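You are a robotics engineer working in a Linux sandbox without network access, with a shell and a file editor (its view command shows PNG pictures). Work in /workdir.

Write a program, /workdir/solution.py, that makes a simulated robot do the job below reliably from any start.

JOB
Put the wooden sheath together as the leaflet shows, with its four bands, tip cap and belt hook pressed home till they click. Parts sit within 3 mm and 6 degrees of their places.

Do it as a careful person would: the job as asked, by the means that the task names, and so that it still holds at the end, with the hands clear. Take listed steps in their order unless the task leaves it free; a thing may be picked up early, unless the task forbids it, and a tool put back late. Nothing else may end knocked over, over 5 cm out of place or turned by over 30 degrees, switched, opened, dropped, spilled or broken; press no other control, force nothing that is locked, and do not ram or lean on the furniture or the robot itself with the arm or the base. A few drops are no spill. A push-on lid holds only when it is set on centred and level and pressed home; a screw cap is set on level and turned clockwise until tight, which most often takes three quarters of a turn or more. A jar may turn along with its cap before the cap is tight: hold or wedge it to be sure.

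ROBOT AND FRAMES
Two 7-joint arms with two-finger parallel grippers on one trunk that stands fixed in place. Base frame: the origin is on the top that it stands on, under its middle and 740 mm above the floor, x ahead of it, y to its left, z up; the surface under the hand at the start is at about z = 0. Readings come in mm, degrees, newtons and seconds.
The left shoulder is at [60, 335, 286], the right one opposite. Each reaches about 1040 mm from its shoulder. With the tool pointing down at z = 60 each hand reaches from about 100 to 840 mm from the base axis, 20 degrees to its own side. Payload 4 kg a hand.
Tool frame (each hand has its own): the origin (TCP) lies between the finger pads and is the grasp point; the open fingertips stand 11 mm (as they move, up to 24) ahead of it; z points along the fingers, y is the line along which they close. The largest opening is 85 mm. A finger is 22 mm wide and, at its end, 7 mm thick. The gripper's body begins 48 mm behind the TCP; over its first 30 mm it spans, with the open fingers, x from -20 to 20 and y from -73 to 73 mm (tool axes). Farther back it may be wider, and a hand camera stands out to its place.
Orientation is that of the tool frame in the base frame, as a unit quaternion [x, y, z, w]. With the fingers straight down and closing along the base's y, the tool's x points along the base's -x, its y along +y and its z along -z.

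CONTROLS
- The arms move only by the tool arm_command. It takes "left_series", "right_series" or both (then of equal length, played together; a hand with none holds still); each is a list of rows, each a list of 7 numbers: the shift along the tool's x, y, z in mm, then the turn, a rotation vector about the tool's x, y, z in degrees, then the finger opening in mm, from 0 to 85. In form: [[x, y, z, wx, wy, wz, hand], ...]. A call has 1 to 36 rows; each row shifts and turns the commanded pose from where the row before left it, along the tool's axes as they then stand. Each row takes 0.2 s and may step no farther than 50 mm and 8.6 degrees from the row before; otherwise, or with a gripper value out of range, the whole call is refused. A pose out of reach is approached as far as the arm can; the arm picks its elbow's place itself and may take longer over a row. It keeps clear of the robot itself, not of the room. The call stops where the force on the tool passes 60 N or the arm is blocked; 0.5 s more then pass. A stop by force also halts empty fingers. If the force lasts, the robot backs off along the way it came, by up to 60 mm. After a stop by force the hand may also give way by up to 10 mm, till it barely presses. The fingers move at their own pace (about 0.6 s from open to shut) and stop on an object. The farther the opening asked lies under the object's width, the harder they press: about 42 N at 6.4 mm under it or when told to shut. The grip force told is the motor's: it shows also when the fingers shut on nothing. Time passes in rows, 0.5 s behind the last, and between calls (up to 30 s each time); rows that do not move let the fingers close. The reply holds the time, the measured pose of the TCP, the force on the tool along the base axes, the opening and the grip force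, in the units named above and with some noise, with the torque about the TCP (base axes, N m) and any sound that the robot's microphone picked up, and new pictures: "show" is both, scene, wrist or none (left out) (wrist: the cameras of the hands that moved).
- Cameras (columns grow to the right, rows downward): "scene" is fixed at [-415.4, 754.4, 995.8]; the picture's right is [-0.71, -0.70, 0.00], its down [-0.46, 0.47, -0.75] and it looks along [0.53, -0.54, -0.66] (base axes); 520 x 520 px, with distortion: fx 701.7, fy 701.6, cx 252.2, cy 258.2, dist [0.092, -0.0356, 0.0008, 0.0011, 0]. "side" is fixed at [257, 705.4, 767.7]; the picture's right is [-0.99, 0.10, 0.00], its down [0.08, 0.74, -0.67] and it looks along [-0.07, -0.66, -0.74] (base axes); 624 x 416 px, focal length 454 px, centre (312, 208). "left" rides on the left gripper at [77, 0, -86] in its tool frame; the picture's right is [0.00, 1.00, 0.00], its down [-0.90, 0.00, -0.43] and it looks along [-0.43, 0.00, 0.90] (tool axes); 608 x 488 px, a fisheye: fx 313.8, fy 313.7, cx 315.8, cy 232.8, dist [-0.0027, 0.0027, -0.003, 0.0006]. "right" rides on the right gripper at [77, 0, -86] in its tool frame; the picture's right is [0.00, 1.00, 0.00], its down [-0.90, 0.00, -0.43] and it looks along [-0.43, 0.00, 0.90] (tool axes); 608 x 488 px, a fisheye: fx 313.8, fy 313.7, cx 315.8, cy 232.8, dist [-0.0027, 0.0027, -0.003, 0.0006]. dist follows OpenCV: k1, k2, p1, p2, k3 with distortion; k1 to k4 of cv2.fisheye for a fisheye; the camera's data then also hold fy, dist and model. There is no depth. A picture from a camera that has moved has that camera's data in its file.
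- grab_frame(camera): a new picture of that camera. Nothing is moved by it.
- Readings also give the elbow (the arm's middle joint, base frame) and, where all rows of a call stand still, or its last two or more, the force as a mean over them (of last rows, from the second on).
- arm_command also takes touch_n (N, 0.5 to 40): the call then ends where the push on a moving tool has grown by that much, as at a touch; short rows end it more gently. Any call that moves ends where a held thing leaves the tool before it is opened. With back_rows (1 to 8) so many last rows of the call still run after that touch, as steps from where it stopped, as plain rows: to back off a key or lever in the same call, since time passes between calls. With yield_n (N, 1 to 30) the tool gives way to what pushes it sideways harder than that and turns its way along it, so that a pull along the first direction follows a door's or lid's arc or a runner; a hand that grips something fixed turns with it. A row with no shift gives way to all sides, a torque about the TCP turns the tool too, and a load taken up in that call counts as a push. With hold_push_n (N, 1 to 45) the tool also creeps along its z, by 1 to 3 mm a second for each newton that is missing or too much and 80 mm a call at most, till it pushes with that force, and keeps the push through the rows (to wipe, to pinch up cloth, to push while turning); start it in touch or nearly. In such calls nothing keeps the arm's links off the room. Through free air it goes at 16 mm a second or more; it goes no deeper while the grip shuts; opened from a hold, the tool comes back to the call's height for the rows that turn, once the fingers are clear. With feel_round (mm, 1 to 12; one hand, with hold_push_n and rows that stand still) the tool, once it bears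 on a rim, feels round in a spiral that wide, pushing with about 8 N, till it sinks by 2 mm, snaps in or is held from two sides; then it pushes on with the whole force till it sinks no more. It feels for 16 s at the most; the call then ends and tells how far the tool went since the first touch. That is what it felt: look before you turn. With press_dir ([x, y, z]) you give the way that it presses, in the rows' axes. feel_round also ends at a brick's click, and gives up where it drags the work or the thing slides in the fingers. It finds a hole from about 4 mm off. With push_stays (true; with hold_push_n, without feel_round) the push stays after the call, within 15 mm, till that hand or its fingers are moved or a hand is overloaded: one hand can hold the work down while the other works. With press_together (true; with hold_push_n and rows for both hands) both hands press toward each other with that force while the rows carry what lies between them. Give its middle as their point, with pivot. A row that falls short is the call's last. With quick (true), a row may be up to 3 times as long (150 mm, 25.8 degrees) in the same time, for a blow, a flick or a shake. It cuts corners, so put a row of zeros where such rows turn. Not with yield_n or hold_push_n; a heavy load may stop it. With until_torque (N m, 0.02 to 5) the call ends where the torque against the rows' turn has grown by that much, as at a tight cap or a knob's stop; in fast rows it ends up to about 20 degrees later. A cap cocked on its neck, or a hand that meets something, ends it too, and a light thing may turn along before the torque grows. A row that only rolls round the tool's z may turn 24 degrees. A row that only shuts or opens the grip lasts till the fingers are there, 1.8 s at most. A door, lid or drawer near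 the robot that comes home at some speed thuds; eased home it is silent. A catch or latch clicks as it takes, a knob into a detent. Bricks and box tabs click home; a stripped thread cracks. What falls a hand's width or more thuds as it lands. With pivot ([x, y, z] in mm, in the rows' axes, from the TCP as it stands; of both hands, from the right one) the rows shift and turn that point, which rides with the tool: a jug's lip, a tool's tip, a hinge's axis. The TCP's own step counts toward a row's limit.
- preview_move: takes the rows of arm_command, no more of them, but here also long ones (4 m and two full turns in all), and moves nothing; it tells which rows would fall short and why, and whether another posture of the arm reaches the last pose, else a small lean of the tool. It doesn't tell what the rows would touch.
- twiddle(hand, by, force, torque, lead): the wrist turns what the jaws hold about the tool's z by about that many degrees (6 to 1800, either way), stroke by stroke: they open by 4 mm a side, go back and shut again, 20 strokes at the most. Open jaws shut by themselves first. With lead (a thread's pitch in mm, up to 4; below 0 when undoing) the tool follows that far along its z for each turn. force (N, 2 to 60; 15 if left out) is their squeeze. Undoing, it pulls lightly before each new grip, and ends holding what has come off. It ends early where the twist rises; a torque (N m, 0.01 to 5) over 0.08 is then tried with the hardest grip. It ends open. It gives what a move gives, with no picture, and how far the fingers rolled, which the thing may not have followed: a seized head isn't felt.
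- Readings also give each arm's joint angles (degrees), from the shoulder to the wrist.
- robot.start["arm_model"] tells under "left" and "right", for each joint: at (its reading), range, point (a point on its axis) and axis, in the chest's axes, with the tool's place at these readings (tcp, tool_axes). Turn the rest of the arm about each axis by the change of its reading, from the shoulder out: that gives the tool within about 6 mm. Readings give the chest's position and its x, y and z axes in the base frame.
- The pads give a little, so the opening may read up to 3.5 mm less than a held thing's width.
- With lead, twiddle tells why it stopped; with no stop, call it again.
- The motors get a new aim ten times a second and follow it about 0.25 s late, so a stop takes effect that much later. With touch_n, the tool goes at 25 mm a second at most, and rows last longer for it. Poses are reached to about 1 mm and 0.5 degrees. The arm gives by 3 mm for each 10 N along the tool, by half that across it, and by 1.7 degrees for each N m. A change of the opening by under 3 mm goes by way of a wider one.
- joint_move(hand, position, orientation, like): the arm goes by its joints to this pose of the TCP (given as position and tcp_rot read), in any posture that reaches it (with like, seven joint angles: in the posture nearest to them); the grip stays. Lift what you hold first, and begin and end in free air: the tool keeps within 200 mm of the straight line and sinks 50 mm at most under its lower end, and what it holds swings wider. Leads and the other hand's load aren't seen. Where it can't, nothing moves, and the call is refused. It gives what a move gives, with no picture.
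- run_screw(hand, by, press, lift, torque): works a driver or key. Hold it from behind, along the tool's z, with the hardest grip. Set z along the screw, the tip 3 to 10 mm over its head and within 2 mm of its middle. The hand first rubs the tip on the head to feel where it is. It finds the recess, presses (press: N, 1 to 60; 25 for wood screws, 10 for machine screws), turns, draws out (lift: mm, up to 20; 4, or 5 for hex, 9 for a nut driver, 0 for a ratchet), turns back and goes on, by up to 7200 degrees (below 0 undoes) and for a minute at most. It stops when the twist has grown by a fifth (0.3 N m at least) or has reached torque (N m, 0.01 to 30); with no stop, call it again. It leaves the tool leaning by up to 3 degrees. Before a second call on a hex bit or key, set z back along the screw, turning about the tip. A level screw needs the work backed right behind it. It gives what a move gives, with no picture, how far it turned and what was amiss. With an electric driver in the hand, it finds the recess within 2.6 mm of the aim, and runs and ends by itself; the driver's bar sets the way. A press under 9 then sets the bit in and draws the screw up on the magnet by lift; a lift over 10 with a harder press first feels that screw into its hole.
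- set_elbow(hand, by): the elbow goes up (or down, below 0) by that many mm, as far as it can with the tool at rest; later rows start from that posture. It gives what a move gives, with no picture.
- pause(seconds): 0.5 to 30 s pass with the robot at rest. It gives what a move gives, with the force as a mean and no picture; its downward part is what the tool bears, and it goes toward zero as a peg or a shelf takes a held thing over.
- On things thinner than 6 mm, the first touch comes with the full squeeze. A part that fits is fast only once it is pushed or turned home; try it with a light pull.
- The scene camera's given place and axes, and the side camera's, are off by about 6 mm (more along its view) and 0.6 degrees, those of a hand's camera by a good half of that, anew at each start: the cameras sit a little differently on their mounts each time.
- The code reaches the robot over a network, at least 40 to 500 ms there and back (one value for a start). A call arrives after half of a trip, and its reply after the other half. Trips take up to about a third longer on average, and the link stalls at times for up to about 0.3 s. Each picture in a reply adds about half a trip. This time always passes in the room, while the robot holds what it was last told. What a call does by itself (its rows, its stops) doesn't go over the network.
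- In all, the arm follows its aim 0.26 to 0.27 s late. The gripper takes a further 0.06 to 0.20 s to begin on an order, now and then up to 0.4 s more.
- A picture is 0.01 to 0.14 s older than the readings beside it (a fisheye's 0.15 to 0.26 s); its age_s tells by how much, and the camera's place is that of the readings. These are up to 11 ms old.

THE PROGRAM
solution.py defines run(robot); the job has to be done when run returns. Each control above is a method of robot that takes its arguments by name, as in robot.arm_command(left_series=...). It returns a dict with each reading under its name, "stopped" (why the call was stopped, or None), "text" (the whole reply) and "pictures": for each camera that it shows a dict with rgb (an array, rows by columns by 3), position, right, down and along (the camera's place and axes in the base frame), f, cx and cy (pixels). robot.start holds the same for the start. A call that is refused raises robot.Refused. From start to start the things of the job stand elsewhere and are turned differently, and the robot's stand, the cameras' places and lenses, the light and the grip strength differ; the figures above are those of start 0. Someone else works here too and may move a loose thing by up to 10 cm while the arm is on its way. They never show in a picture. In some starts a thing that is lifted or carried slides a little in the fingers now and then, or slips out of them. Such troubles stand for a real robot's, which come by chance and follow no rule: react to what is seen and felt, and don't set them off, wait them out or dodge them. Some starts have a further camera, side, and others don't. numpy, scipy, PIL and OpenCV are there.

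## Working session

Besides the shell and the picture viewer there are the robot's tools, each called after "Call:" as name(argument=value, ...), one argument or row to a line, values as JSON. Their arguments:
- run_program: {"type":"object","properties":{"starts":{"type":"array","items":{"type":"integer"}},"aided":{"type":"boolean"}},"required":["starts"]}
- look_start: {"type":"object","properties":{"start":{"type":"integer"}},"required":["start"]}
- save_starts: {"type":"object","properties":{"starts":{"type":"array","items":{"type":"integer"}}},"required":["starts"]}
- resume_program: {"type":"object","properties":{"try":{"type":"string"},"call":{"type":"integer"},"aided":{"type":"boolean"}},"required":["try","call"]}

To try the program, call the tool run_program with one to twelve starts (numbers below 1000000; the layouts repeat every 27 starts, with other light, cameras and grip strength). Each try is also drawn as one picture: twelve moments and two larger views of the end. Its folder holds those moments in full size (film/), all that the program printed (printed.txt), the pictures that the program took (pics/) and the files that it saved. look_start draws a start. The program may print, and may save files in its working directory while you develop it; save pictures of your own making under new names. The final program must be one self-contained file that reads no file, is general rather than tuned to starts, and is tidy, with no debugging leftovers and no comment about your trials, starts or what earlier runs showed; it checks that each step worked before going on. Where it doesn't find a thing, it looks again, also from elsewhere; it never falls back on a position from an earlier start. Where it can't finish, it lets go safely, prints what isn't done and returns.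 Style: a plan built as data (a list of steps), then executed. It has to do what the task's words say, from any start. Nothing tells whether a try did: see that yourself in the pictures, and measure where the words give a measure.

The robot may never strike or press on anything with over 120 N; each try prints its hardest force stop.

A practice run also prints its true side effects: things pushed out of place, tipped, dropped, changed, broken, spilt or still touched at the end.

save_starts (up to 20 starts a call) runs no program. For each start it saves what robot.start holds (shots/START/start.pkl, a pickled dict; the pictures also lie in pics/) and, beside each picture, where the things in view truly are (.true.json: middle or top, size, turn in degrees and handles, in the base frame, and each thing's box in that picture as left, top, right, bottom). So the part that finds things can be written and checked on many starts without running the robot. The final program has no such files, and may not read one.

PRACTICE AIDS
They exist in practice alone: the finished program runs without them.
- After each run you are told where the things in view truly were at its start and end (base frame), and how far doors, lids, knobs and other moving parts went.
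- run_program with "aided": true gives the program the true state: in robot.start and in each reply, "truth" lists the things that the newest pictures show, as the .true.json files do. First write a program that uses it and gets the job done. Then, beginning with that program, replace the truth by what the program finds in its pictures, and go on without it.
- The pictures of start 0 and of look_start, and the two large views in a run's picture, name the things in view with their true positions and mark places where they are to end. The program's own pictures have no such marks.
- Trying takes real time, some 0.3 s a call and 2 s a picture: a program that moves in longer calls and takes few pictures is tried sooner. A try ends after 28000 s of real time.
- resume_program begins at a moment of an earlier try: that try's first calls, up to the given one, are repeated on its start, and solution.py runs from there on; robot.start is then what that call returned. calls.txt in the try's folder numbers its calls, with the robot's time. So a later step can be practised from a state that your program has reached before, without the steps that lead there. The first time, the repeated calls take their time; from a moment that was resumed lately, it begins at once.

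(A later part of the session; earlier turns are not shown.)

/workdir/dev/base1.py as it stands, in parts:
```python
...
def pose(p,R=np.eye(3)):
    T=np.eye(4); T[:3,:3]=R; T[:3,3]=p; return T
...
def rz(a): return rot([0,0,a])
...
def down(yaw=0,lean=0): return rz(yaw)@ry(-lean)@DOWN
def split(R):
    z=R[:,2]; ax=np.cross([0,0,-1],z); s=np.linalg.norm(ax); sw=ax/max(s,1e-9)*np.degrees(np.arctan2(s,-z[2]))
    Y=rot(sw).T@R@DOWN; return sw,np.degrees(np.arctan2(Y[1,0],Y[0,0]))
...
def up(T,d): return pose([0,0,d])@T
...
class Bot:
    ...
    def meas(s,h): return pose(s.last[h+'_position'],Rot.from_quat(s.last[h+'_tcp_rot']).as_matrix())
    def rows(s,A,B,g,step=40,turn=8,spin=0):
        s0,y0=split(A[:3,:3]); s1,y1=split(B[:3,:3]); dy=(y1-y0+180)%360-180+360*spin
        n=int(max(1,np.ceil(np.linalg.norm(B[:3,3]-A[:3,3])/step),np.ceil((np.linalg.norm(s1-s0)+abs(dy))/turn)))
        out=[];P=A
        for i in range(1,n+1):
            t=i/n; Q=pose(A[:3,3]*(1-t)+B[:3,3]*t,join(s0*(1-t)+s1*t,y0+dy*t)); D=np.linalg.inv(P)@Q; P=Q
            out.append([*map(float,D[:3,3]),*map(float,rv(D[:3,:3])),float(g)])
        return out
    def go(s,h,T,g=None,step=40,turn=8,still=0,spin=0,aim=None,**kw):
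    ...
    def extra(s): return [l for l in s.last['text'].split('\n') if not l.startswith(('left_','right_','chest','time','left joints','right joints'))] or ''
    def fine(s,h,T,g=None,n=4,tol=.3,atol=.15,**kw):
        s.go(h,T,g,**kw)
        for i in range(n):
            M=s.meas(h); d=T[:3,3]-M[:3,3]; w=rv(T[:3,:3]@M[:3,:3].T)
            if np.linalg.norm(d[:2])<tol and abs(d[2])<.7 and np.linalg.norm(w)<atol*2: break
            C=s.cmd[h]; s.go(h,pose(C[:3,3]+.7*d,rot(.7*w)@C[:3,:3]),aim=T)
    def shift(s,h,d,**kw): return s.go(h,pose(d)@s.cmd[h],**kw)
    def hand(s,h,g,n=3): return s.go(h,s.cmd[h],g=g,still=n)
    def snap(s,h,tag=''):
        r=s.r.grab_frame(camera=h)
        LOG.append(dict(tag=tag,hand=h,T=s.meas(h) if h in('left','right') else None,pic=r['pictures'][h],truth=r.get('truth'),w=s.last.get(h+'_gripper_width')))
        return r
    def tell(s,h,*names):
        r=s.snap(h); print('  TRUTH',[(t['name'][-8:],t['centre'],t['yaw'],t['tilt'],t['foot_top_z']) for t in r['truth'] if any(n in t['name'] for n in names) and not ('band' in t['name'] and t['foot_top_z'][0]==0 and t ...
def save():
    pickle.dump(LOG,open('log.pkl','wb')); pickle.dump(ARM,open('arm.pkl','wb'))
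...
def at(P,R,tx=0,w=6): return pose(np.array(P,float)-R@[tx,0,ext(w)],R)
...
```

Call:
resume_program(
  try="012_start0",
  call=183,
  aided=true,
)

```text
start 0: the program ran to its end; ended at 301 s after 34 calls; force stops 0; side effects: sh back is still touched; sh face is still touched; sh band0 is still touched; picture: runs/015_start0/film.png
truly, at the start (base frame, mm): sheath back middle [226.0, 129.0, 6.0], turned -103.0 degrees; carved sheath front middle [353.0, 75.0, 9.0], turned -89.0 degrees; sheath peg middle [38.0, 203.0, 8.0], turned -44.0 degrees; sheath peg middle [145.0, 79.0, 8.0], turned -145.0 degrees; sheath peg middle [244.0, 305.0, 3.0], turned -151.0 degrees; sheath peg middle [215.0, 176.0, 19.0], turned 76.0 degrees; brass band middle [380.0, -199.0, 16.0], turned 70.0 degrees; brass band middle [229.0, -82.0, 15.0], turned -101.0 degrees; brass band middle [100.0, -129.0, 14.0], turned -100.0 degrees; brass band middle [269.0, -124.0, 13.0], turned -116.0 degrees; brass tip cap middle [188.0, -330.0, 12.0], turned 101.0 degrees; belt hook middle [436.0, 366.0, 14.0], turned 112.0 degrees; sheath leaflet middle [564.0, 93.0, 133.0], turned -81.0 degrees
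truly, at the end (base frame, mm): sheath back middle [359.0, 5.0, 46.0], turned 113.0 degrees; carved sheath front middle [359.0, 5.0, 61.0], turned -90.0 degrees; brass band middle [352.0, 88.0, 56.0], turned 135.0 degrees; brass band middle [229.0, -82.0, 15.0], turned -101.0 degrees; brass band middle [100.0, -129.0, 14.0], turned -100.0 degrees; brass band middle [269.0, -124.0, 13.0], turned -116.0 degrees; brass tip cap middle [188.0, -330.0, 12.0], turned 101.0 degrees; belt hook middle [436.0, 366.0, 14.0], turned 112.0 degrees; sheath leaflet middle [564.0, 93.0, 133.0], turned -81.0 degrees
 279.6 
  TRUTH [('th front', [360.0, 7.0, 78.0], -89.0, 1, [67.0, 90.0]), ('ass band', [351.0, 94.0, 73.0], 84.0, 91, [57.0, 89.0])]
l [385.6 158.8  82.6] err [ 0.   0.7 -0.1] [0. 0. 0.] F [0.1, -0.2, -2.6] M [0.25, -0.02, -0.04] w 57.6 q7 -60.4 t 281.2 
l [351.2 128.4  82.9] err [0.6 0.3 0.2] [-0.1 -0.1  0.1] F [0.2, 0.2, -2.4] M [0.24, 0.01, 0.01] w 57.6 q7 -60.6 t 282.4 
  TRUTH [('th front', [360.0, 7.0, 78.0], -89.0, 1, [67.0, 90.0]), ('ass band', [351.0, 93.0, 73.0], 84.0, 91, [57.0, 89.0])]
l [386.1 156.7  83.7] err [ 0.5 -1.4  1. ] [-0.1 -0.1  0.1] F [-0.1, 0.4, -2.4] M [0.24, 0.02, 0.02] w 57.6 q7 -60.4 t 284.4 
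l [350.6 127.1  83.4] err [ 0.  -1.   0.7] [-0.1 -0.1  0.1] F [0.4, -0.3, -2.5] M [0.21, 0.01, 0.0] w 57.6 q7 -60.5 t 285.4 
  TRUTH [('th front', [360.0, 6.0, 79.0], -89.0, 1, [67.0, 90.0]), ('ass band', [351.0, 92.0, 73.0], 84.0, 91, [57.0, 90.0])]
l [385.3 157.4  81.8] err [-0.3 -0.7 -0.9] [-0.2  0.   0.2] F [-0.2, -0.2, -2.7] M [0.26, -0.03, 0.04] w 57.6 q7 -59.7 t 286.5 
l [351.3 127.7  82.8] err [ 0.7 -0.4  0.1] [ 0.  -0.1  0.1] F [-0.8, -0.9, -2.3] M [0.24, -0.01, -0.04] w 57.6 q7 -60.5 t 287.3 
  TRUTH [('th front', [360.0, 6.0, 78.0], -89.0, 1, [67.0, 90.0]), ('ass band', [352.0, 92.0, 73.0], 84.0, 91, [57.0, 89.0])]
l [351.4 126.5  24.7] err [ 0.8 -1.6 12. ] [-0.3  0.   0.2] F [0.1, 0.6, -2.1] M [0.16, 0.0, 0.01] w 57.6 q7 -50.7 t 292.5 ['stopped in row 22 (left hand): the force on the tool changed']
l [350.4 127.   23.8] err [-1.   0.5 -0.9] [0. 0. 0.] F [0.1, -0.1, 0.0] M [-0.02, 0.0, -0.02] w 78.1 q7 -50.6 t 294.9 
  TRUTH [('ath back', [361.0, 5.0, 7.0], 93.0, 90, [0.0, 13.0]), ('th front', [361.0, 5.0, 21.0], -89.0, 0, [11.0, 32.0])]
l [350.2 126.6  84.3] err [-1.2  0.1 -0.4] [-0.1 -0.1 -0.1] F [0.3, 0.1, -0.1] M [-0.01, 0.0, 0.0] w 78.1 q7 -58.9 t 296.1 
l [351.1  63.8  83.9] err [-0.3 -0.7 -0.8] [ 0.1  0.  -0.2] F [-0.4, -1.1, -0.7] M [0.01, 0.0, 0.01] w 78.1 q7 -68.4 t 297.1 
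l [351.6  65.1  24.9] err [0.2 0.6 0.2] [ 0.  -0.  -0.2] F [0.3, 0.0, 0.6] M [0.05, 0.0, 0.0] w 78.1 q7 -57.1 t 298.2 
l [351.5  65.3  25.3] err [0.1 0.8 0.6] [ 0.3 -0.3 -0. ] F [0.7, -0.9, 2.4] M [-0.06, -0.15, 0.05] w 54.0 q7 -57.2 t 300.0 
l [351.2  65.5  64.5] err [-0.2  1.  -0.2] [ 0.5  0.1 -0.1] F [0.0, 0.6, -2.7] M [0.08, 0.01, -0.01] w 54.0 q7 -67.2 t 301.3 
  TRUTH [('ath back', [359.0, 5.0, 46.0], 113.0, 91, [38.0, 54.0]), ('th front', [359.0, 5.0, 61.0], -90.0, 1, [49.0, 72.0]), ('ass band', [352.0, 88.0, 56.0], 135.0, 92, [39.0, 72.0])]
```

```bash
cd /workdir; cut -c1-220 runs/015_start0/printed.txt | head -28
```

```text
r [350.2  84.6  81.2] err [-0.5  1.5 -0.5] [-0.1 -0.   0.5] F [-0.1, 0.5, -0.8] M [-0.01, -0.02, -0.01] w 78.4 q7 -92.3 t 242.5 
  TRUTH [('th front', [360.0, 7.0, 79.0], -89.0, 1, [68.0, 90.0]), ('ass band', [351.0, 93.0, 73.0], 67.0, 91, [57.0, 90.0])]
r [350.6  54.3 145.5] err [0.2 0.9 0.4] [ 0.  -0.1  0.4] F [1.1, 0.1, 0.7] M [0.02, 0.01, -0.01] w 78.4 q7 -97.5 t 243.8 
  TRUTH [('th front', [360.0, 7.0, 79.0], -89.0, 1, [68.0, 90.0]), ('ass band', [351.0, 93.0, 73.0], 70.0, 91, [57.0, 89.0])]
r [350.6 -95.9 205.1] err [0.2 0.7 0. ] [ 0.1 -0.3  0.2] F [0.8, 0.0, 0.2] M [0.03, 0.01, -0.03] w 78.4 q7 -82.9 t 245.7 
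['heard: pop']
[]
[]
[]
  TRUTH [('th front', [360.0, 7.0, 79.0], -89.0, 1, [67.0, 90.0]), ('ass band', [351.0, 93.0, 73.0], 85.0, 91, [57.0, 89.0])]
l [385.2 158.9  83.3] err [-0.4  0.8  0.6] [0. 0. 0.] F [-0.2, 0.1, -2.6] M [0.21, 0.01, -0.02] w 57.6 q7 -61.0 t 272.2 
l [351.  128.4  83.3] err [0.4 0.3 0.6] [-0.1 -0.1  0.1] F [-1.2, 0.6, -2.7] M [0.26, 0.02, 0.01] w 57.6 q7 -61.3 t 276.0 
  TRUTH [('th front', [360.0, 7.0, 79.0], -89.0, 1, [67.0, 90.0]), ('ass band', [351.0, 94.0, 73.0], 84.0, 91, [57.0, 90.0])]
l [385.2 158.6  83.1] err [-0.4  0.5  0.4] [0. 0. 0.] F [-0.1, -0.2, -3.2] M [0.24, -0.03, -0.01] w 57.6 q7 -60.7 t 277.8 
l [350.4 129.   82.5] err [-0.2  0.9 -0.2] [-0.1 -0.1  0.1] F [0.5, -0.2, -1.9] M [0.23, 0.02, 0.03] w 57.6 q7 -60.8 t 279.6 
  TRUTH [('th front', [360.0, 7.0, 78.0], -89.0, 1, [67.0, 90.0]), ('ass band', [351.0, 94.0, 73.0], 84.0, 91, [57.0, 89.0])]
l [385.6 158.8  82.6] err [ 0.   0.7 -0.1] [0. 0. 0.] F [0.1, -0.2, -2.6] M [0.25, -0.02, -0.04] w 57.6 q7 -60.4 t 281.2 
l [351.2 128.4  82.9] err [0.6 0.3 0.2] [-0.1 -0.1  0.1] F [0.2, 0.2, -2.4] M [0.24, 0.01, 0.01] w 57.6 q7 -60.6 t 282.4 
  TRUTH [('th front', [360.0, 7.0, 78.0], -89.0, 1, [67.0, 90.0]), ('ass band', [351.0, 93.0, 73.0], 84.0, 91, [57.0, 89.0])]
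l [386.1 156.7  83.7] err [ 0.5 -1.4  1. ] [-0.1 -0.1  0.1] F [-0.1, 0.4, -2.4] M [0.24, 0.02, 0.02] w 57.6 q7 -60.4 t 284.4 
l [350.6 127.1  83.4] err [ 0.  -1.   0.7] [-0.1 -0.1  0.1] F [0.4, -0.3, -2.5] M [0.21, 0.01, 0.0] w 57.6 q7 -60.5 t 285.4 
  TRUTH [('th front', [360.0, 6.0, 79.0], -89.0, 1, [67.0, 90.0]), ('ass band', [351.0, 92.0, 73.0], 84.0, 91, [57.0, 90.0])]
l [385.3 157.4  81.8] err [-0.3 -0.7 -0.9] [-0.2  0.   0.2] F [-0.2, -0.2, -2.7] M [0.26, -0.03, 0.04] w 57.6 q7 -59.7 t 286.5 
l [351.3 127.7  82.8] err [ 0.7 -0.4  0.1] [ 0.  -0.1  0.1] F [-0.8, -0.9, -2.3] M [0.24, -0.01, -0.04] w 57.6 q7 -60.5 t 287.3 
  TRUTH [('th front', [360.0, 6.0, 78.0], -89.0, 1, [67.0, 90.0]), ('ass band', [352.0, 92.0, 73.0], 84.0, 91, [57.0, 89.0])]
l [351.4 126.5  24.7] err [ 0.8 -1.6 12. ] [-0.3  0.   0.2] F [0.1, 0.6, -2.1] M [0.16, 0.0, 0.01] w 57.6 q7 -50.7 t 292.5 ['stopped in row 22 (left hand): the force on the tool changed']
l [350.4 127.   23.8] err [-1.   0.5 -0.9] [0. 0. 0.] F [0.1, -0.1, 0.0] M [-0.02, 0.0, -0.02] w 78.1 q7 -50.6 t 294.9 
  TRUTH [('ath back', [361.0, 5.0, 7.0], 93.0, 90, [0.0, 13.0]), ('th front', [361.0, 5.0, 21.0], -89.0, 0, [11.0, 32.0])]
```

```bash
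cd /workdir; cat >> dev/base1.py <<'E'
def wait(b,n,s=3):
    for i in range(n):
        r=b.r.pause(seconds=s); x=[l for l in r['text'].split('\n') if 'heard' in l]
        if x: print('   WAIT',i,r['time'],x)
E
cat > dev/e10.py <<'E'
def run(robot):
    b=Bot(robot); h='right'
    try:
        if robot.start['time']>245:
            b.shift(h,[0,-6,0]); b.hand(h,78); b.go(h,b.cmd[h]@pose([0,0,-70])); b.tell('side','band','front','back'); wait(b,10); b.tell('side','band','front','back'); return
        b.hand(h,78,n=1); b.go(h,b.cmd[h]@pose([0,0,-70]))
        b.cmd['left']=b.meas('left')
        b.shift('left',[0,0,-55]); b.shift('left',[0,0,-4]); b.hand('left',78); b.tell('side','band','front','back'); b.shift(h,[0,-150,60])
        wait(b,8)
        b.shift('left',[0,0,60]); b.shift('left',[0,-72,0]); b.shift('left',[0,0,-60]); b.hand('left',0); b.shift('left',[0,0,40],still=2); b.tell('side','band','front','back')
        wait(b,10); b.tell('side','band','front','back')
    finally: save()
E
cat dev/base1.py dev/e10.py > solution.py
```

```text
(no output)
```

Call:
resume_program(
  try="012_start0",
  call=183,
  aided=true,
)

```text
start 0: the program ran to its end; ended at 321 s after 32 calls; force stops 0; side effects: sh back is still touched; sh face is still touched; picture: runs/016_start0/film.png
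truly, at the start (base frame, mm): sheath back middle [226.0, 129.0, 6.0], turned -103.0 degrees; carved sheath front middle [353.0, 75.0, 9.0], turned -89.0 degrees; sheath peg middle [38.0, 203.0, 8.0], turned -44.0 degrees; sheath peg middle [145.0, 79.0, 8.0], turned -145.0 degrees; sheath peg middle [244.0, 305.0, 3.0], turned -151.0 degrees; sheath peg middle [215.0, 176.0, 19.0], turned 76.0 degrees; brass band middle [380.0, -199.0, 16.0], turned 70.0 degrees; brass band middle [229.0, -82.0, 15.0], turned -101.0 degrees; brass band middle [100.0, -129.0, 14.0], turned -100.0 degrees; brass band middle [269.0, -124.0, 13.0], turned -116.0 degrees; brass tip cap middle [188.0, -330.0, 12.0], turned 101.0 degrees; belt hook middle [436.0, 366.0, 14.0], turned 112.0 degrees; sheath leaflet middle [564.0, 93.0, 133.0], turned -81.0 degrees
truly, at the end (base frame, mm): sheath back middle [359.0, 6.0, 46.0], turned 99.0 degrees; carved sheath front middle [359.0, 6.0, 61.0], turned -89.0 degrees; brass band middle [350.0, 90.0, 55.0], turned 94.0 degrees; brass band middle [229.0, -82.0, 15.0], turned -101.0 degrees; brass band middle [100.0, -129.0, 14.0], turned -100.0 degrees; brass band middle [269.0, -124.0, 13.0], turned -116.0 degrees; brass tip cap middle [188.0, -330.0, 12.0], turned 101.0 degrees; belt hook middle [436.0, 366.0, 14.0], turned 112.0 degrees; sheath leaflet middle [564.0, 93.0, 133.0], turned -81.0 degrees
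r [350.2  84.6  81.1] err [-0.5  1.5 -0.6] [-0.1 -0.   0.5] F [-0.1, 0.5, -0.8] M [-0.01, -0.02, -0.01] w 78.4 q7 -92.3 t 242.2 
r [351.2  54.6 145.3] err [0.8 1.2 0.2] [ 0.  -0.1  0.4] F [0.3, 0.3, -0.1] M [0.0, 0.04, -0.02] w 78.4 q7 -97.4 t 243.2 
l [351.5 127.4  28.2] err [ 0.9 -0.7  0.5] [-0.1 -0.1  0.1] F [0.4, 0.4, -2.8] M [0.25, -0.01, -0.02] w 57.6 q7 -52.1 t 244.2 
l [351.3 127.5  25.3] err [ 0.7 -0.6  1.6] [-0.2 -0.1  0. ] F [-0.2, -0.7, -0.6] M [0.3, -0.01, 0.0] w 57.6 q7 -51.8 t 245.1 ['heard: pop']
l [351.1 127.6  23.8] err [ 0.5 -0.5  0.1] [-0.2 -0.1  0. ] F [0.3, -0.7, 0.4] M [-0.03, 0.01, 0.01] w 78.0 q7 -51.8 t 246.9 
  TRUTH [('ath back', [360.0, 7.0, 7.0], 90.0, 90, [0.0, 13.0]), ('th front', [360.0, 6.0, 21.0], -89.0, 0, [11.0, 32.0])]
r [350.7 -94.8 205.1] err [0.3 1.8 0. ] [ 0.1 -0.3  0.3] F [0.2, 0.2, 0.0] M [0.02, -0.01, 0.02] w 78.4 q7 -83.2 t 248.9 
l [351.  128.4  85.2] err [0.4 0.3 1.5] [-0.2 -0.1  0. ] F [0.4, -0.5, -0.3] M [0.0, 0.02, 0.0] w 78.0 q7 -59.8 t 279.0 
l [350.7  56.2  84.5] err [0.1 0.1 0.8] [0. 0. 0.] F [0.0, -0.6, 0.1] M [0.05, -0.01, 0.02] w 78.0 q7 -70.5 t 280.1 
l [350.6  56.5  24.9] err [0.  0.4 1.2] [-0.2 -0.  -0. ] F [-1.0, 0.5, -0.8] M [-0.03, -0.02, 0.01] w 78.0 q7 -59.8 t 281.1 
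l [351.4  56.6  25.2] err [0.8 0.5 1.5] [-0.1 -0.2  0.1] F [0.7, -0.7, -0.5] M [0.02, -0.07, 0.01] w 52.4 q7 -59.9 t 282.9 
l [350.6  56.4  64.4] err [0.  0.3 0.7] [ 0.  -0.1  0.1] F [0.0, -1.0, -2.6] M [0.05, -0.05, 0.03] w 52.4 q7 -69.1 t 284.2 
  TRUTH [('ath back', [359.0, 6.0, 46.0], 103.0, 90, [39.0, 53.0]), ('th front', [359.0, 6.0, 61.0], -89.0, 0, [50.0, 71.0]), ('ass band', [350.0, 90.0, 55.0], 95.0, 91, [39.0, 71.0])]
  TRUTH [('ath back', [359.0, 6.0, 46.0], 99.0, 90, [39.0, 53.0]), ('th front', [359.0, 6.0, 61.0], -89.0, 0, [50.0, 71.0]), ('ass band', [350.0, 90.0, 55.0], 94.0, 91, [38.0, 71.0])]
```

Call:
resume_program(
  try="012_start0",
  call=189,
  aided=true,
)

```text
start 0: the program ran to its end; ended at 288 s after 15 calls; force stops 0; side effects: sh back is still touched; sh face is still touched; picture: runs/017_start0/film.png
truly, at the start (base frame, mm): sheath back middle [226.0, 129.0, 6.0], turned -103.0 degrees; carved sheath front middle [353.0, 75.0, 9.0], turned -89.0 degrees; sheath peg middle [38.0, 203.0, 8.0], turned -44.0 degrees; sheath peg middle [145.0, 79.0, 8.0], turned -145.0 degrees; sheath peg middle [244.0, 305.0, 3.0], turned -151.0 degrees; sheath peg middle [215.0, 176.0, 19.0], turned 76.0 degrees; brass band middle [380.0, -199.0, 16.0], turned 70.0 degrees; brass band middle [229.0, -82.0, 15.0], turned -101.0 degrees; brass band middle [100.0, -129.0, 14.0], turned -100.0 degrees; brass band middle [269.0, -124.0, 13.0], turned -116.0 degrees; brass tip cap middle [188.0, -330.0, 12.0], turned 101.0 degrees; belt hook middle [436.0, 366.0, 14.0], turned 112.0 degrees; sheath leaflet middle [564.0, 93.0, 133.0], turned -81.0 degrees
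truly, at the end (base frame, mm): sheath back middle [360.0, 7.0, 64.0], turned 84.0 degrees; carved sheath front middle [360.0, 7.0, 79.0], turned -89.0 degrees; brass band middle [351.0, 93.0, 74.0], turned 71.0 degrees; brass band middle [229.0, -82.0, 15.0], turned -101.0 degrees; brass band middle [100.0, -129.0, 14.0], turned -100.0 degrees; brass band middle [269.0, -124.0, 13.0], turned -116.0 degrees; brass tip cap middle [188.0, -330.0, 12.0], turned 101.0 degrees; belt hook middle [436.0, 366.0, 14.0], turned 112.0 degrees; sheath leaflet middle [564.0, 93.0, 133.0], turned -81.0 degrees
r [351.7  85.6  81.3] err [0.2 3.5 0.1] [ 0.2 -0.2  0.1] F [0.1, -6.5, 2.9] M [-0.02, 0.12, -0.01] w 58.0 q7 -92.9 t 249.1 
r [350.4  90.   82.1] err [-1.1  7.9  0.9] [ 0.1 -0.1  0.3] F [-0.5, 1.0, -0.1] M [-0.01, -0.01, 0.01] w 78.5 q7 -93.6 t 251.0 
r [350.4  60.3 146.5] err [ 0.2 -0.1  1. ] [ 0.2 -0.1 -0.1] F [-0.2, -0.1, 0.5] M [-0.01, -0.02, -0.01] w 78.5 q7 -98.7 t 252.0 
  TRUTH [('ath back', [360.0, 7.0, 64.0], 86.0, 91, [56.0, 72.0]), ('th front', [360.0, 7.0, 79.0], -89.0, 1, [68.0, 90.0]), ('ass band', [351.0, 93.0, 74.0], 71.0, 91, [58.0, 90.0])]
  TRUTH [('ath back', [360.0, 7.0, 64.0], 84.0, 91, [56.0, 72.0]), ('th front', [360.0, 7.0, 79.0], -89.0, 1, [68.0, 90.0]), ('ass band', [351.0, 93.0, 74.0], 71.0, 91, [58.0, 90.0])]
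```

```bash
cd /workdir; cut -c1-220 runs/016_start0/printed.txt | head -8
```

```text
r [350.2  84.6  81.1] err [-0.5  1.5 -0.6] [-0.1 -0.   0.5] F [-0.1, 0.5, -0.8] M [-0.01, -0.02, -0.01] w 78.4 q7 -92.3 t 242.2 
r [351.2  54.6 145.3] err [0.8 1.2 0.2] [ 0.  -0.1  0.4] F [0.3, 0.3, -0.1] M [0.0, 0.04, -0.02] w 78.4 q7 -97.4 t 243.2 
l [351.5 127.4  28.2] err [ 0.9 -0.7  0.5] [-0.1 -0.1  0.1] F [0.4, 0.4, -2.8] M [0.25, -0.01, -0.02] w 57.6 q7 -52.1 t 244.2 
l [351.3 127.5  25.3] err [ 0.7 -0.6  1.6] [-0.2 -0.1  0. ] F [-0.2, -0.7, -0.6] M [0.3, -0.01, 0.0] w 57.6 q7 -51.8 t 245.1 ['heard: pop']
l [351.1 127.6  23.8] err [ 0.5 -0.5  0.1] [-0.2 -0.1  0. ] F [0.3, -0.7, 0.4] M [-0.03, 0.01, 0.01] w 78.0 q7 -51.8 t 246.9 
  TRUTH [('ath back', [360.0, 7.0, 7.0], 90.0, 90, [0.0, 13.0]), ('th front', [360.0, 6.0, 21.0], -89.0, 0, [11.0, 32.0])]
r [350.7 -94.8 205.1] err [0.3 1.8 0. ] [ 0.1 -0.3  0.3] F [0.2, 0.2, 0.0] M [0.02, -0.01, 0.02] w 78.4 q7 -83.2 t 248.9 
l [351.  128.4  85.2] err [0.4 0.3 1.5] [-0.2 -0.1  0. ] F [0.4, -0.5, -0.3] M [0.0, 0.02, 0.0] w 78.0 q7 -59.8 t 279.0 
```

```bash
cd /workdir; cat > dev/e10.py <<'E'
def run(robot):
    b=Bot(robot); h='right'
    def rel(): return (np.linalg.inv(b.meas('left'))@b.meas(h))[:3,3]
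    try:
        if robot.start['time']<248:
            for k in range(2):
                for i in range(16):
                    b.shift(h,[0,-2,0],still=2); print('    F',b.last['right_mean force'],round(b.last['left_position'][1]-b.last['right_position'][1],1))
                    if b.extra(): break
                for i in range(16):
                    b.shift(h,[0,1,0],still=2); print('    F',b.last['right_mean force'],round(b.last['left_position'][1]-b.last['right_position'][1],1))
                    if b.last['right_mean force'][1]<-10: break
            return
        b.shift(h,[0,-6,0]); b.hand(h,78,n=1); b.go(h,b.cmd[h]@pose([0,0,-70]))
        b.cmd['left']=b.meas('left')
        b.shift('left',[0,0,-55]); b.shift('left',[0,0,-4]); b.hand('left',78); b.tell('side','band','front','back'); b.shift(h,[0,-150,60])
        wait(b,3)
        b.shift('left',[0,0,60]); b.shift('left',[0,-72,0]); b.shift('left',[0,0,-60]); b.hand('left',0); b.shift('left',[0,0,40],still=2); b.tell('side','band','front','back')
        wait(b,5); b.tell('side','band','front','back')
    finally: save()
E
cat dev/base1.py dev/e10.py > solution.py
```

```text
(no output)
```

Call:
resume_program(
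  try="012_start0",
  call=189,
  aided=true,
)

```text
start 0: the program ran to its end; ended at 293 s after 23 calls; force stops 0; side effects: sh back is still touched; sh face is still touched; picture: runs/018_start0/film.png
truly, at the start (base frame, mm): sheath back middle [226.0, 129.0, 6.0], turned -103.0 degrees; carved sheath front middle [353.0, 75.0, 9.0], turned -89.0 degrees; sheath peg middle [38.0, 203.0, 8.0], turned -44.0 degrees; sheath peg middle [145.0, 79.0, 8.0], turned -145.0 degrees; sheath peg middle [244.0, 305.0, 3.0], turned -151.0 degrees; sheath peg middle [215.0, 176.0, 19.0], turned 76.0 degrees; brass band middle [380.0, -199.0, 16.0], turned 70.0 degrees; brass band middle [229.0, -82.0, 15.0], turned -101.0 degrees; brass band middle [100.0, -129.0, 14.0], turned -100.0 degrees; brass band middle [269.0, -124.0, 13.0], turned -116.0 degrees; brass tip cap middle [188.0, -330.0, 12.0], turned 101.0 degrees; belt hook middle [436.0, 366.0, 14.0], turned 112.0 degrees; sheath leaflet middle [564.0, 93.0, 133.0], turned -81.0 degrees
truly, at the end (base frame, mm): sheath back middle [359.0, 6.0, 46.0], turned 98.0 degrees; carved sheath front middle [359.0, 6.0, 61.0], turned -89.0 degrees; brass band middle [350.0, 87.0, 55.0], turned 96.0 degrees; brass band middle [229.0, -82.0, 15.0], turned -101.0 degrees; brass band middle [100.0, -129.0, 14.0], turned -100.0 degrees; brass band middle [269.0, -124.0, 13.0], turned -116.0 degrees; brass tip cap middle [188.0, -330.0, 12.0], turned 101.0 degrees; belt hook middle [436.0, 366.0, 14.0], turned 112.0 degrees; sheath leaflet middle [564.0, 93.0, 133.0], turned -81.0 degrees
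r [351.7  85.6  81.3] err [0.2 3.5 0.1] [ 0.2 -0.2  0.1] F [0.1, -6.5, 2.9] M [-0.02, 0.12, -0.01] w 58.0 q7 -92.9 t 249.1 
r [350.3  89.9  81.9] err [-1.2  7.8  0.7] [ 0.1 -0.1  0.3] F [-0.5, 1.0, -0.1] M [-0.01, -0.01, 0.01] w 78.5 q7 -93.6 t 250.6 
r [350.2  60.1 145.8] err [-1.1  7.5  1.1] [ 0.2 -0.2  0.2] F [0.6, 0.3, -0.9] M [-0.01, -0.01, 0.02] w 78.5 q7 -98.6 t 251.6 
l [351.4 127.4  28.3] err [ 0.6 -1.   0. ] [-0.1 -0.1 -0.1] F [-0.3, 0.2, -2.8] M [0.22, 0.0, 0.01] w 57.6 q7 -52.1 t 252.7 
l [351.4 127.6  25.3] err [ 0.6 -0.8  1. ] [-0.3 -0.  -0. ] F [0.3, -0.5, -1.1] M [0.3, 0.0, 0.04] w 57.6 q7 -51.8 t 253.5 ['heard: pop']
l [351.3 127.6  23.9] err [ 0.5 -0.8 -0.4] [-0.2 -0.1 -0.1] F [0.2, 0.0, 0.6] M [0.01, 0.0, 0.02] w 78.1 q7 -51.8 t 255.3 
  TRUTH [('ath back', [361.0, 7.0, 7.0], 90.0, 90, [0.0, 13.0]), ('th front', [360.0, 6.0, 21.0], -89.0, 0, [11.0, 32.0])]
r [349.2 -90.5 205. ] err [-2.1  6.9  0.3] [ 0.3 -0.3  0.2] F [-0.1, -0.5, -0.5] M [-0.02, 0.01, 0.0] w 78.5 q7 -83.9 t 257.2 
l [350.4 127.6  84.5] err [-0.4 -0.8  0.2] [-0.2 -0.2  0. ] F [-1.0, -0.3, -0.7] M [0.02, 0.03, -0.04] w 78.1 q7 -59.6 t 269.0 
l [351.1  55.7  83.9] err [ 0.3 -0.7 -0.4] [-0.2 -0.1 -0.1] F [-0.2, 0.4, -0.4] M [0.02, -0.06, -0.01] w 78.1 q7 -70.1 t 270.2 
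l [351.   55.4  24.1] err [ 0.2 -1.  -0.2] [-0.2  0.  -0.2] F [0.1, 0.1, 0.3] M [0.02, -0.03, -0.02] w 78.1 q7 -59.8 t 271.2 
l [351.4  55.9  23.9] err [ 0.6 -0.5 -0.4] [-0.2 -0.2  0. ] F [-0.2, -0.8, 0.3] M [-0.01, 0.0, 0.0] w 52.8 q7 -59.9 t 273.1 
l [350.2  55.7  63.9] err [-0.6 -0.7 -0.4] [-0.1 -0.1  0. ] F [0.1, -0.5, -2.1] M [0.06, 0.01, 0.02] w 52.8 q7 -68.8 t 274.3 
  TRUTH [('ath back', [359.0, 6.0, 46.0], 101.0, 90, [40.0, 53.0]), ('th front', [358.0, 6.0, 61.0], -89.0, 0, [51.0, 72.0]), ('ass band', [350.0, 87.0, 55.0], 97.0, 91, [39.0, 71.0])]
  TRUTH [('ath back', [359.0, 6.0, 46.0], 98.0, 90, [40.0, 53.0]), ('th front', [359.0, 6.0, 61.0], -89.0, 0, [51.0, 72.0]), ('ass band', [350.0, 87.0, 55.0], 96.0, 91, [39.0, 71.0])]
```

Call:
resume_program(
  try="012_start0",
  call=188,
  aided=true,
)

```text
start 0: the program ran to its end; ended at 309 s after 50 calls; force stops 0; side effects: sh back is still touched; sh face is still touched; sh band0 is still touched; picture: runs/019_start0/film.png
truly, at the start (base frame, mm): sheath back middle [226.0, 129.0, 6.0], turned -103.0 degrees; carved sheath front middle [353.0, 75.0, 9.0], turned -89.0 degrees; sheath peg middle [38.0, 203.0, 8.0], turned -44.0 degrees; sheath peg middle [145.0, 79.0, 8.0], turned -145.0 degrees; sheath peg middle [244.0, 305.0, 3.0], turned -151.0 degrees; sheath peg middle [215.0, 176.0, 19.0], turned 76.0 degrees; brass band middle [380.0, -199.0, 16.0], turned 70.0 degrees; brass band middle [229.0, -82.0, 15.0], turned -101.0 degrees; brass band middle [100.0, -129.0, 14.0], turned -100.0 degrees; brass band middle [269.0, -124.0, 13.0], turned -116.0 degrees; brass tip cap middle [188.0, -330.0, 12.0], turned 101.0 degrees; belt hook middle [436.0, 366.0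, 14.0], turned 112.0 degrees; sheath leaflet middle [564.0, 93.0, 133.0], turned -81.0 degrees
truly, at the end (base frame, mm): sheath back middle [360.0, 11.0, 62.0], turned 84.0 degrees; carved sheath front middle [360.0, 10.0, 77.0], turned -89.0 degrees; brass band middle [351.0, 97.0, 73.0], turned 64.0 degrees; brass band middle [229.0, -82.0, 15.0], turned -101.0 degrees; brass band middle [100.0, -129.0, 14.0], turned -100.0 degrees; brass band middle [269.0, -124.0, 13.0], turned -116.0 degrees; brass tip cap middle [188.0, -330.0, 12.0], turned 101.0 degrees; belt hook middle [436.0, 366.0, 14.0], turned 112.0 degrees; sheath leaflet middle [564.0, 93.0, 133.0], turned -81.0 degrees
6  81.2] err [ 0.1 -2.8 -0.8] [-0.1 -0.3  0.3] F [1.1, -1.5, 0.4] M [0.0, -0.02, -0.07] w 58.0 q7 -90.8 t 290.3 
    F [1.18, -0.71, 1.08] 54.0
r [350.3  76.3  81.5] err [ 0.1 -2.1 -0.5] [-0.1 -0.3  0.3] F [2.7, -0.4, 0.9] M [0.0, 0.02, -0.05] w 58.0 q7 -91.0 t 291.5 
    F [0.99, -0.28, 0.48] 52.0
r [350.3  76.3  81.4] err [ 0.1 -3.1 -0.6] [-0.1 -0.3  0.3] F [0.9, -0.4, 0.6] M [0.02, 0.04, 0.0] w 58.0 q7 -91.0 t 292.7 
    F [1.06, 0.25, 0.48] 52.1
r [350.4  77.5  81.3] err [ 0.2 -2.9 -0.7] [-0.1 -0.3  0.3] F [1.2, 0.1, 0.6] M [-0.01, 0.04, -0.03] w 58.0 q7 -91.2 t 294.0 
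    F [0.87, -0.49, 0.52] 51.0
r [350.4  79.1  81.6] err [ 0.2 -2.3 -0.4] [-0.1 -0.3  0.3] F [0.8, 0.8, 0.9] M [0.03, 0.04, 0.02] w 58.0 q7 -91.5 t 295.2 
    F [0.38, 0.07, 0.73] 49.2
r [350.   79.5  81.6] err [-0.2 -2.9 -0.4] [-0.1 -0.3  0.3] F [0.1, -1.0, -0.5] M [0.01, 0.01, -0.06] w 58.0 q7 -91.6 t 296.5 
    F [0.54, -0.63, 0.55] 49.1
r [350.4  80.9  81.6] err [ 0.2 -2.5 -0.4] [-0.1 -0.3  0.3] F [1.8, 0.3, 0.6] M [-0.02, -0.02, -0.04] w 58.0 q7 -91.8 t 297.7 
    F [1.01, 0.04, 0.04] 47.5
r [350.2  81.3  81.6] err [ 0.  -3.1 -0.4] [-0.1 -0.3  0.3] F [0.8, -1.2, 0.2] M [0.01, 0.03, 0.0] w 58.0 q7 -91.9 t 298.9 
    F [1.34, -0.84, 0.05] 47.4
r [350.6  82.1  81.6] err [ 0.4 -3.3 -0.4] [-0.3 -0.3  0.3] F [1.4, -1.6, -0.3] M [-0.03, 0.06, -0.05] w 58.0 q7 -92.1 t 300.2 
    F [1.76, -2.22, 0.46] 46.9
r [350.8  82.5  81.5] err [ 0.6 -3.9 -0.5] [-0.2 -0.2  0.4] F [0.6, -2.8, 0.4] M [-0.03, 0.05, -0.07] w 58.0 q7 -92.2 t 301.4 
    F [1.34, -2.64, 0.46] 46.8
r [350.8  83.3  81.7] err [ 0.6 -4.1 -0.3] [-0.1 -0.3  0.2] F [2.2, -4.2, 0.1] M [0.0, 0.04, -0.06] w 58.0 q7 -92.2 t 302.6 ['heard: snap']
    F [1.93, -3.34, 0.66] 46.0
r [351.   84.   81.6] err [ 0.8 -4.4 -0.4] [-0.1 -0.3  0.3] F [2.2, -3.8, 0.3] M [0.11, 0.01, -0.04] w 58.0 q7 -92.3 t 303.9 
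    F [1.74, -4.57, 0.4] 46.0
r [351.4  84.5  81.5] err [ 1.2 -4.9 -0.5] [-0.1 -0.3  0.3] F [0.7, -5.3, 0.7] M [0.13, 0.0, -0.02] w 58.0 q7 -92.4 t 305.1 
    F [1.37, -5.71, 0.85] 46.0
r [351.3  85.1  81.2] err [ 1.1 -5.3 -0.8] [-0.1 -0.3  0.3] F [0.4, -7.2, 0.6] M [0.11, 0.03, 0.01] w 58.0 q7 -92.5 t 306.3 
    F [1.66, -6.54, 0.69] 46.0
r [351.4  85.5  81.1] err [ 1.2 -5.9 -0.9] [-0.2 -0.2  0.2] F [2.1, -8.0, 0.7] M [0.12, 0.0, 0.02] w 58.0 q7 -92.6 t 307.6 
    F [2.35, -7.2, 0.33] 46.1
r [350.9  85.8  81.2] err [ 0.7 -6.6 -0.8] [-0.2 -0.2  0.2] F [2.6, -8.3, 0.1] M [-0.03, 0.0, 0.04] w 58.0 q7 -92.8 t 308.8 
    F [2.52, -8.1, 0.32] 45.9
```

```bash
cd /workdir; grep -v '^r' runs/019_start0/printed.txt | tr '\n' ';' ; grep -n heard runs/019_start0/printed.txt
```

```text
    F [1.12, -10.25, 1.95] 46.0;    F [0.77, -8.16, 2.42] 45.9;    F [0.99, -6.08, 2.23] 45.9;    F [0.85, -4.16, 2.17] 45.9;    F [0.94, -2.49, 1.69] 46.0;    F [1.53, -0.15, 0.46] 46.1;    F [2.15, 2.33, 1.42] 45.9;    F [2.04, 4.55, 0.48] 46.1;    F [2.32, 6.66, 1.36] 46.1;    F [1.56, 0.71, 1.26] 54.3;    F [1.39, -0.66, 0.92] 54.3;    F [1.16, -0.73, 0.75] 53.1;    F [0.55, -0.26, 0.39] 51.2;    F [0.0, -0.13, 0.2] 50.0;    F [0.03, -0.04, 0.26] 50.0;    F [-0.03, -0.14, 0.34] 48.7;    F [0.01, -0.67, 0.04] 47.4;    F [1.01, -1.42, 0.3] 47.3;    F [1.22, -2.25, 0.14] 46.8;    F [0.91, -2.59, 0.37] 46.0;    F [1.26, -4.39, 0.18] 45.9;    F [1.4, -4.7, 0.17] 45.7;    F [1.03, -5.77, 0.91] 45.9;    F [1.39, -7.03, 0.79] 46.0;    F [1.21, -7.98, 1.42] 45.9;    F [1.39, -9.04, 0.52] 46.0;    F [1.18, -7.05, 0.81] 46.0;    F [1.42, -5.19, 0.45] 46.0;    F [1.04, -3.18, 0.95] 45.9;    F [1.1, -0.76, 0.03] 46.0;    F [1.39, 2.57, -0.18] 46.1;    F [1.76, 4.18, -0.24] 46.0;    F [1.88, 6.25, 0.3] 45.9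;    F [1.06, 0.73, 0.58] 54.1;    F [1.18, -0.71, 1.08] 54.0;    F [0.99, -0.28, 0.48] 52.0;    F [1.06, 0.25, 0.48] 52.1;    F [0.87, -0.49, 0.52] 51.0;    F [0.38, 0.07, 0.73] 49.2;    F [0.54, -0.63, 0.55] 49.1;    F [1.01, 0.04, 0.04] 47.5;    F [1.34, -0.84, 0.05] 47.4;    F [1.76, -2.22, 0.46] 46.9;    F [1.34, -2.64, 0.46] 46.8;    F [1.93, -3.34, 0.66] 46.0;    F [1.74, -4.57, 0.4] 46.0;    F [1.37, -5.71, 0.85] 46.0;    F [1.66, -6.54, 0.69] 46.0;    F [2.35, -7.2, 0.33] 46.1;    F [2.52, -8.1, 0.32] 45.9;19:r [350.7  74.   81.7] err [ 0.5 -2.4 -0.3] [-0.1 -0.3  0.4] F [0.7, 0.3, 0.8] M [0.02, 0.05, -0.02] w 58.0 q7 -90.8 t 259.2 ['heard: pop']
39:r [351.2  83.1  82. ] err [ 1.  -3.3  0. ] [ 0.1 -0.3  0.3] F [1.3, -3.7, 0.4] M [0.08, 0.02, -0.08] w 58.0 q7 -92.1 t 271.6 ['heard: snap']
67:r [350.6  74.3  81.1] err [ 0.4 -2.1 -0.9] [-0.1 -0.3  0.3] F [0.5, 0.4, 1.3] M [0.02, 0.03, -0.04] w 58.0 q7 -90.6 t 289.0 ['heard: pop']
89:r [350.8  83.3  81.7] err [ 0.6 -4.1 -0.3] [-0.1 -0.3  0.2] F [2.2, -4.2, 0.1] M [0.0, 0.04, -0.06] w 58.0 q7 -92.2 t 302.6 ['heard: snap']
```

```bash
cd /workdir; cat > dev/e10.py <<'E'
def run(robot):
    b=Bot(robot); h='right'
    try:
        b.shift(h,[0,-6,0]); b.hand(h,78,n=1); b.go(h,b.cmd[h]@pose([0,0,-70]))
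        b.cmd['left']=b.meas('left')
        b.shift('left',[0,0,-50],step=10); b.tell('side','band','front','back')
        for i in range(20):
            b.shift('left',[0,0,-.7],still=3); print('    F',b.last['left_mean force'])
            if b.extra(): break
        b.tell('side','band','front','back')
    finally: save()
E
cat dev/base1.py dev/e10.py > solution.py
```

```text
(no output)
```

Call:
resume_program(
  try="012_start0",
  call=189,
  aided=true,
)

```text
start 0: the program ran to its end; ended at 282 s after 26 calls; force stops 0; side effects: sh back is still touched; sh face is still touched; picture: runs/020_start0/film.png
truly, at the start (base frame, mm): sheath back middle [226.0, 129.0, 6.0], turned -103.0 degrees; carved sheath front middle [353.0, 75.0, 9.0], turned -89.0 degrees; sheath peg middle [38.0, 203.0, 8.0], turned -44.0 degrees; sheath peg middle [145.0, 79.0, 8.0], turned -145.0 degrees; sheath peg middle [244.0, 305.0, 3.0], turned -151.0 degrees; sheath peg middle [215.0, 176.0, 19.0], turned 76.0 degrees; brass band middle [380.0, -199.0, 16.0], turned 70.0 degrees; brass band middle [229.0, -82.0, 15.0], turned -101.0 degrees; brass band middle [100.0, -129.0, 14.0], turned -100.0 degrees; brass band middle [269.0, -124.0, 13.0], turned -116.0 degrees; brass tip cap middle [188.0, -330.0, 12.0], turned 101.0 degrees; belt hook middle [436.0, 366.0, 14.0], turned 112.0 degrees; sheath leaflet middle [564.0, 93.0, 133.0], turned -81.0 degrees
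truly, at the end (base frame, mm): sheath back middle [359.0, 7.0, 8.0], turned -101.0 degrees; carved sheath front middle [359.0, 7.0, 23.0], turned -89.0 degrees; brass band middle [351.0, 94.0, 16.0], turned -81.0 degrees; brass band middle [229.0, -82.0, 15.0], turned -101.0 degrees; brass band middle [100.0, -129.0, 14.0], turned -100.0 degrees; brass band middle [269.0, -124.0, 13.0], turned -116.0 degrees; brass tip cap middle [188.0, -330.0, 12.0], turned 101.0 degrees; belt hook middle [436.0, 366.0, 14.0], turned 112.0 degrees; sheath leaflet middle [564.0, 93.0, 133.0], turned -81.0 degrees
7] [-0.   0.   0.2] F [-0.6, -0.3, -2.9] M [0.19, 0.01, 0.0] w 57.6 q7 -52.8 t 260.6 
    F [0.01, 0.09, -2.74]
l [351.3 127.5  29.1] err [ 0.4 -0.5  0. ] [-0.   0.   0.2] F [0.2, 0.3, -2.7] M [0.22, -0.01, 0.0] w 57.6 q7 -52.8 t 262.1 
    F [0.0, 0.08, -2.76]
l [351.3 128.3  28.1] err [ 0.4  0.3 -0.3] [0. 0. 0.] F [-0.3, -1.0, -2.8] M [0.2, 0.01, 0.02] w 57.6 q7 -52.7 t 263.5 
    F [-0.26, 0.04, -2.4]
l [351.1 128.4  27.4] err [ 0.2  0.4 -0.3] [-0.   0.   0.2] F [-0.5, 0.5, -4.0] M [0.19, 0.0, -0.01] w 57.6 q7 -52.6 t 264.9 
    F [-0.09, -0.27, -2.45]
l [351.1 128.3  27.4] err [0.2 0.3 0.4] [-0.   0.   0.2] F [-0.6, 0.2, -2.1] M [0.21, -0.01, 0.0] w 57.6 q7 -52.6 t 266.4 
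    F [-0.04, 0.02, -2.45]
l [351.  128.4  26.4] err [0.1 0.4 0.1] [-0.2  0.   0.2] F [0.1, 0.8, -2.4] M [0.16, -0.02, 0.05] w 57.6 q7 -52.5 t 267.8 
    F [0.11, -0.37, -2.36]
l [350.8 128.4  25.9] err [-0.1  0.4  0.3] [-0.2  0.1 -0. ] F [0.6, -0.9, -0.6] M [0.33, -0.02, 0.01] w 57.6 q7 -52.4 t 269.2 
    F [0.07, 0.06, -1.42]
l [350.8 128.8  25.3] err [-0.1  0.8  0.4] [-0.2  0.1  0.1] F [1.2, 0.0, -1.1] M [0.16, 0.06, 0.02] w 57.6 q7 -52.4 t 270.7 
    F [0.19, 0.24, -0.29]
l [350.6 128.9  25.2] err [-0.3  0.9  1. ] [-0.3  0.2  0.1] F [0.2, 0.0, 0.9] M [0.09, 0.08, 0.05] w 57.6 q7 -52.4 t 272.1 
    F [0.43, -0.05, 0.6]
l [350.7 129.   25. ] err [-0.2  1.   1.5] [-0.5  0.2 -0. ] F [-0.2, -1.5, 3.2] M [0.03, 0.13, -0.02] w 57.6 q7 -52.1 t 273.6 
    F [0.47, -0.95, 2.96]
l [350.7 129.1  25. ] err [-0.2  1.1  2.2] [-0.5  0.2 -0. ] F [-0.3, -0.6, 2.8] M [0.0, 0.09, 0.01] w 57.6 q7 -52.1 t 275.0 
    F [-0.01, -0.77, 3.01]
l [350.6 129.1  24.9] err [-0.3  1.1  2.8] [-0.7  0.2 -0. ] F [0.3, 0.1, 4.8] M [-0.05, 0.1, -0.02] w 57.6 q7 -52.1 t 276.4 
    F [0.6, 0.86, 6.13]
l [350.6 129.   24.9] err [-0.3  1.   3.5] [-0.7  0.2  0. ] F [0.2, 1.4, 6.8] M [-0.04, 0.11, 0.04] w 57.6 q7 -52.1 t 277.9 
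    F [0.7, 0.61, 5.81]
l [350.6 128.9  24.8] err [-0.3  0.9  4.1] [-0.7  0.1 -0. ] F [0.0, 1.6, 8.4] M [-0.1, 0.14, -0.01] w 57.6 q7 -52.0 t 279.3 
    F [0.55, 1.11, 8.88]
l [350.8 128.8  24.7] err [-0.1  0.8  4.7] [-1.   0.1 -0.2] F [-1.1, 0.8, 11.7] M [-0.13, 0.13, -0.05] w 57.6 q7 -51.8 t 280.7 
    F [-0.39, 0.51, 11.03]
l [350.8 128.8  24.7] err [-0.1  0.8  5.4] [-1.   0.1 -0.2] F [0.3, -0.1, 9.8] M [-0.2, 0.14, 0.01] w 57.6 q7 -51.8 t 282.2 
    F [-0.25, 0.15, 11.06]
  TRUTH [('ath back', [359.0, 7.0, 8.0], -101.0, 90, [1.0, 15.0]), ('th front', [359.0, 7.0, 23.0], -89.0, 0, [12.0, 33.0])]
```

```bash
cd /workdir; cat > dev/e11.py <<'E'
inv=np.linalg.inv
def sync(b):
    for h in('left','right'): b.cmd[h]=b.meas(h)
def both(b,d,n):
    kw={h+'_series':b.rows(b.cmd[h],pose(d)@b.cmd[h],b.grip[h],step=np.linalg.norm(d)/n*1.001) for h in('left','right')}
    b.last=b.r.arm_command(**kw)
    for h in('left','right'): b.cmd[h]=pose(d)@b.cmd[h]
    print('both',b.last['left_force'],b.last['right_force'],b.extra())
def run(robot):
    b=Bot(robot); h='left'
    try:
        B=pose([216.1,289.6,0],rz(-89.19))
        G=at([150,0,1.5],down(180),0,50)
        b.go(h,up(B@G,60),g=70); b.fine(h,B@G,n=1); b.hand(h,0); G=inv(B)@b.meas(h); G[1,3]=0
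        b.shift(h,[0,0,50]); W=pose([370,190,15],rz(-90)); b.go(h,up(W@G,40)); b.fine(h,W@G,n=2); b.tell(h,'front','back')
        h='right'
        b.go(h,pose([380,-280,200],down(-180)))
        P=pose([379.9,-198.3,16],rz(-114.6)); K=at([3,0,-9],down(180,10),0,58)
        b.go(h,pose([380,-290,150],down(90)))
        b.go(h,up(P@K,50),g=78); b.fine(h,P@K,n=1); b.snap(h,'pre'); b.hand(h,0); b.snap(h,'held'); K=inv(P)@b.meas(h); K[1,3]=0
        b.shift(h,[0,-10,10]); b.fine(h,W@pose([365,0,10.5])@K,n=1); b.snap(h,'tip')
        b.go(h,W@pose([320,0,11])@K,step=10,touch_n=8); b.go(h,W@pose([270,0,14])@K,step=10,touch_n=8); b.snap(h,'thread')
        both(b,[0,0,-12],4); b.snap('side')
        h='left'; b.shift(h,[0,0,-3],step=1); b.hand(h,70); b.shift(h,[0,0,80]); b.tell(h,'front','back','band')
        B=pose([370,190,0],rz(-90)); G=at([40,0,1.5],down(0,25),11,57)
        b.go(h,pose([360,200,160],down(180))); b.go(h,up(B@G,60),g=78); b.fine(h,B@G,n=2); b.snap(h,'M'); b.hand(h,0); G=inv(B)@b.meas(h); G[1,3]=0; b.tell(h,'front','back','band')
        h='right'
        for x in (220,190,150,120,95):
            b.go(h,B@pose([x,0,16.3])@K,step=10,touch_n=8)
        b.snap(h,'near')
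        b.go(h,B@pose([82,0,16.3])@K,step=3,touch_n=8)
        for i in range(12):
            b.shift(h,[0,1.5,0],still=2); print('   rel',b.last['right_mean force'],(inv(b.meas('left')@inv(G))@b.meas(h)@inv(K))[:3,3].round(1))
            if abs(b.last['right_force'][1])>7: break
        b.shift(h,[0,-4,0]); b.hand(h,78); b.go(h,b.cmd[h]@pose([0,0,-80])); b.hand('left',78); b.shift(h,[0,-200,20]); b.shift('left',[0,0,60]); b.tell('side','front','back','band'); wait(b,3)
    finally: save()
E
cat dev/base1.py dev/e11.py > solution.py
```

```text
(no output)
```

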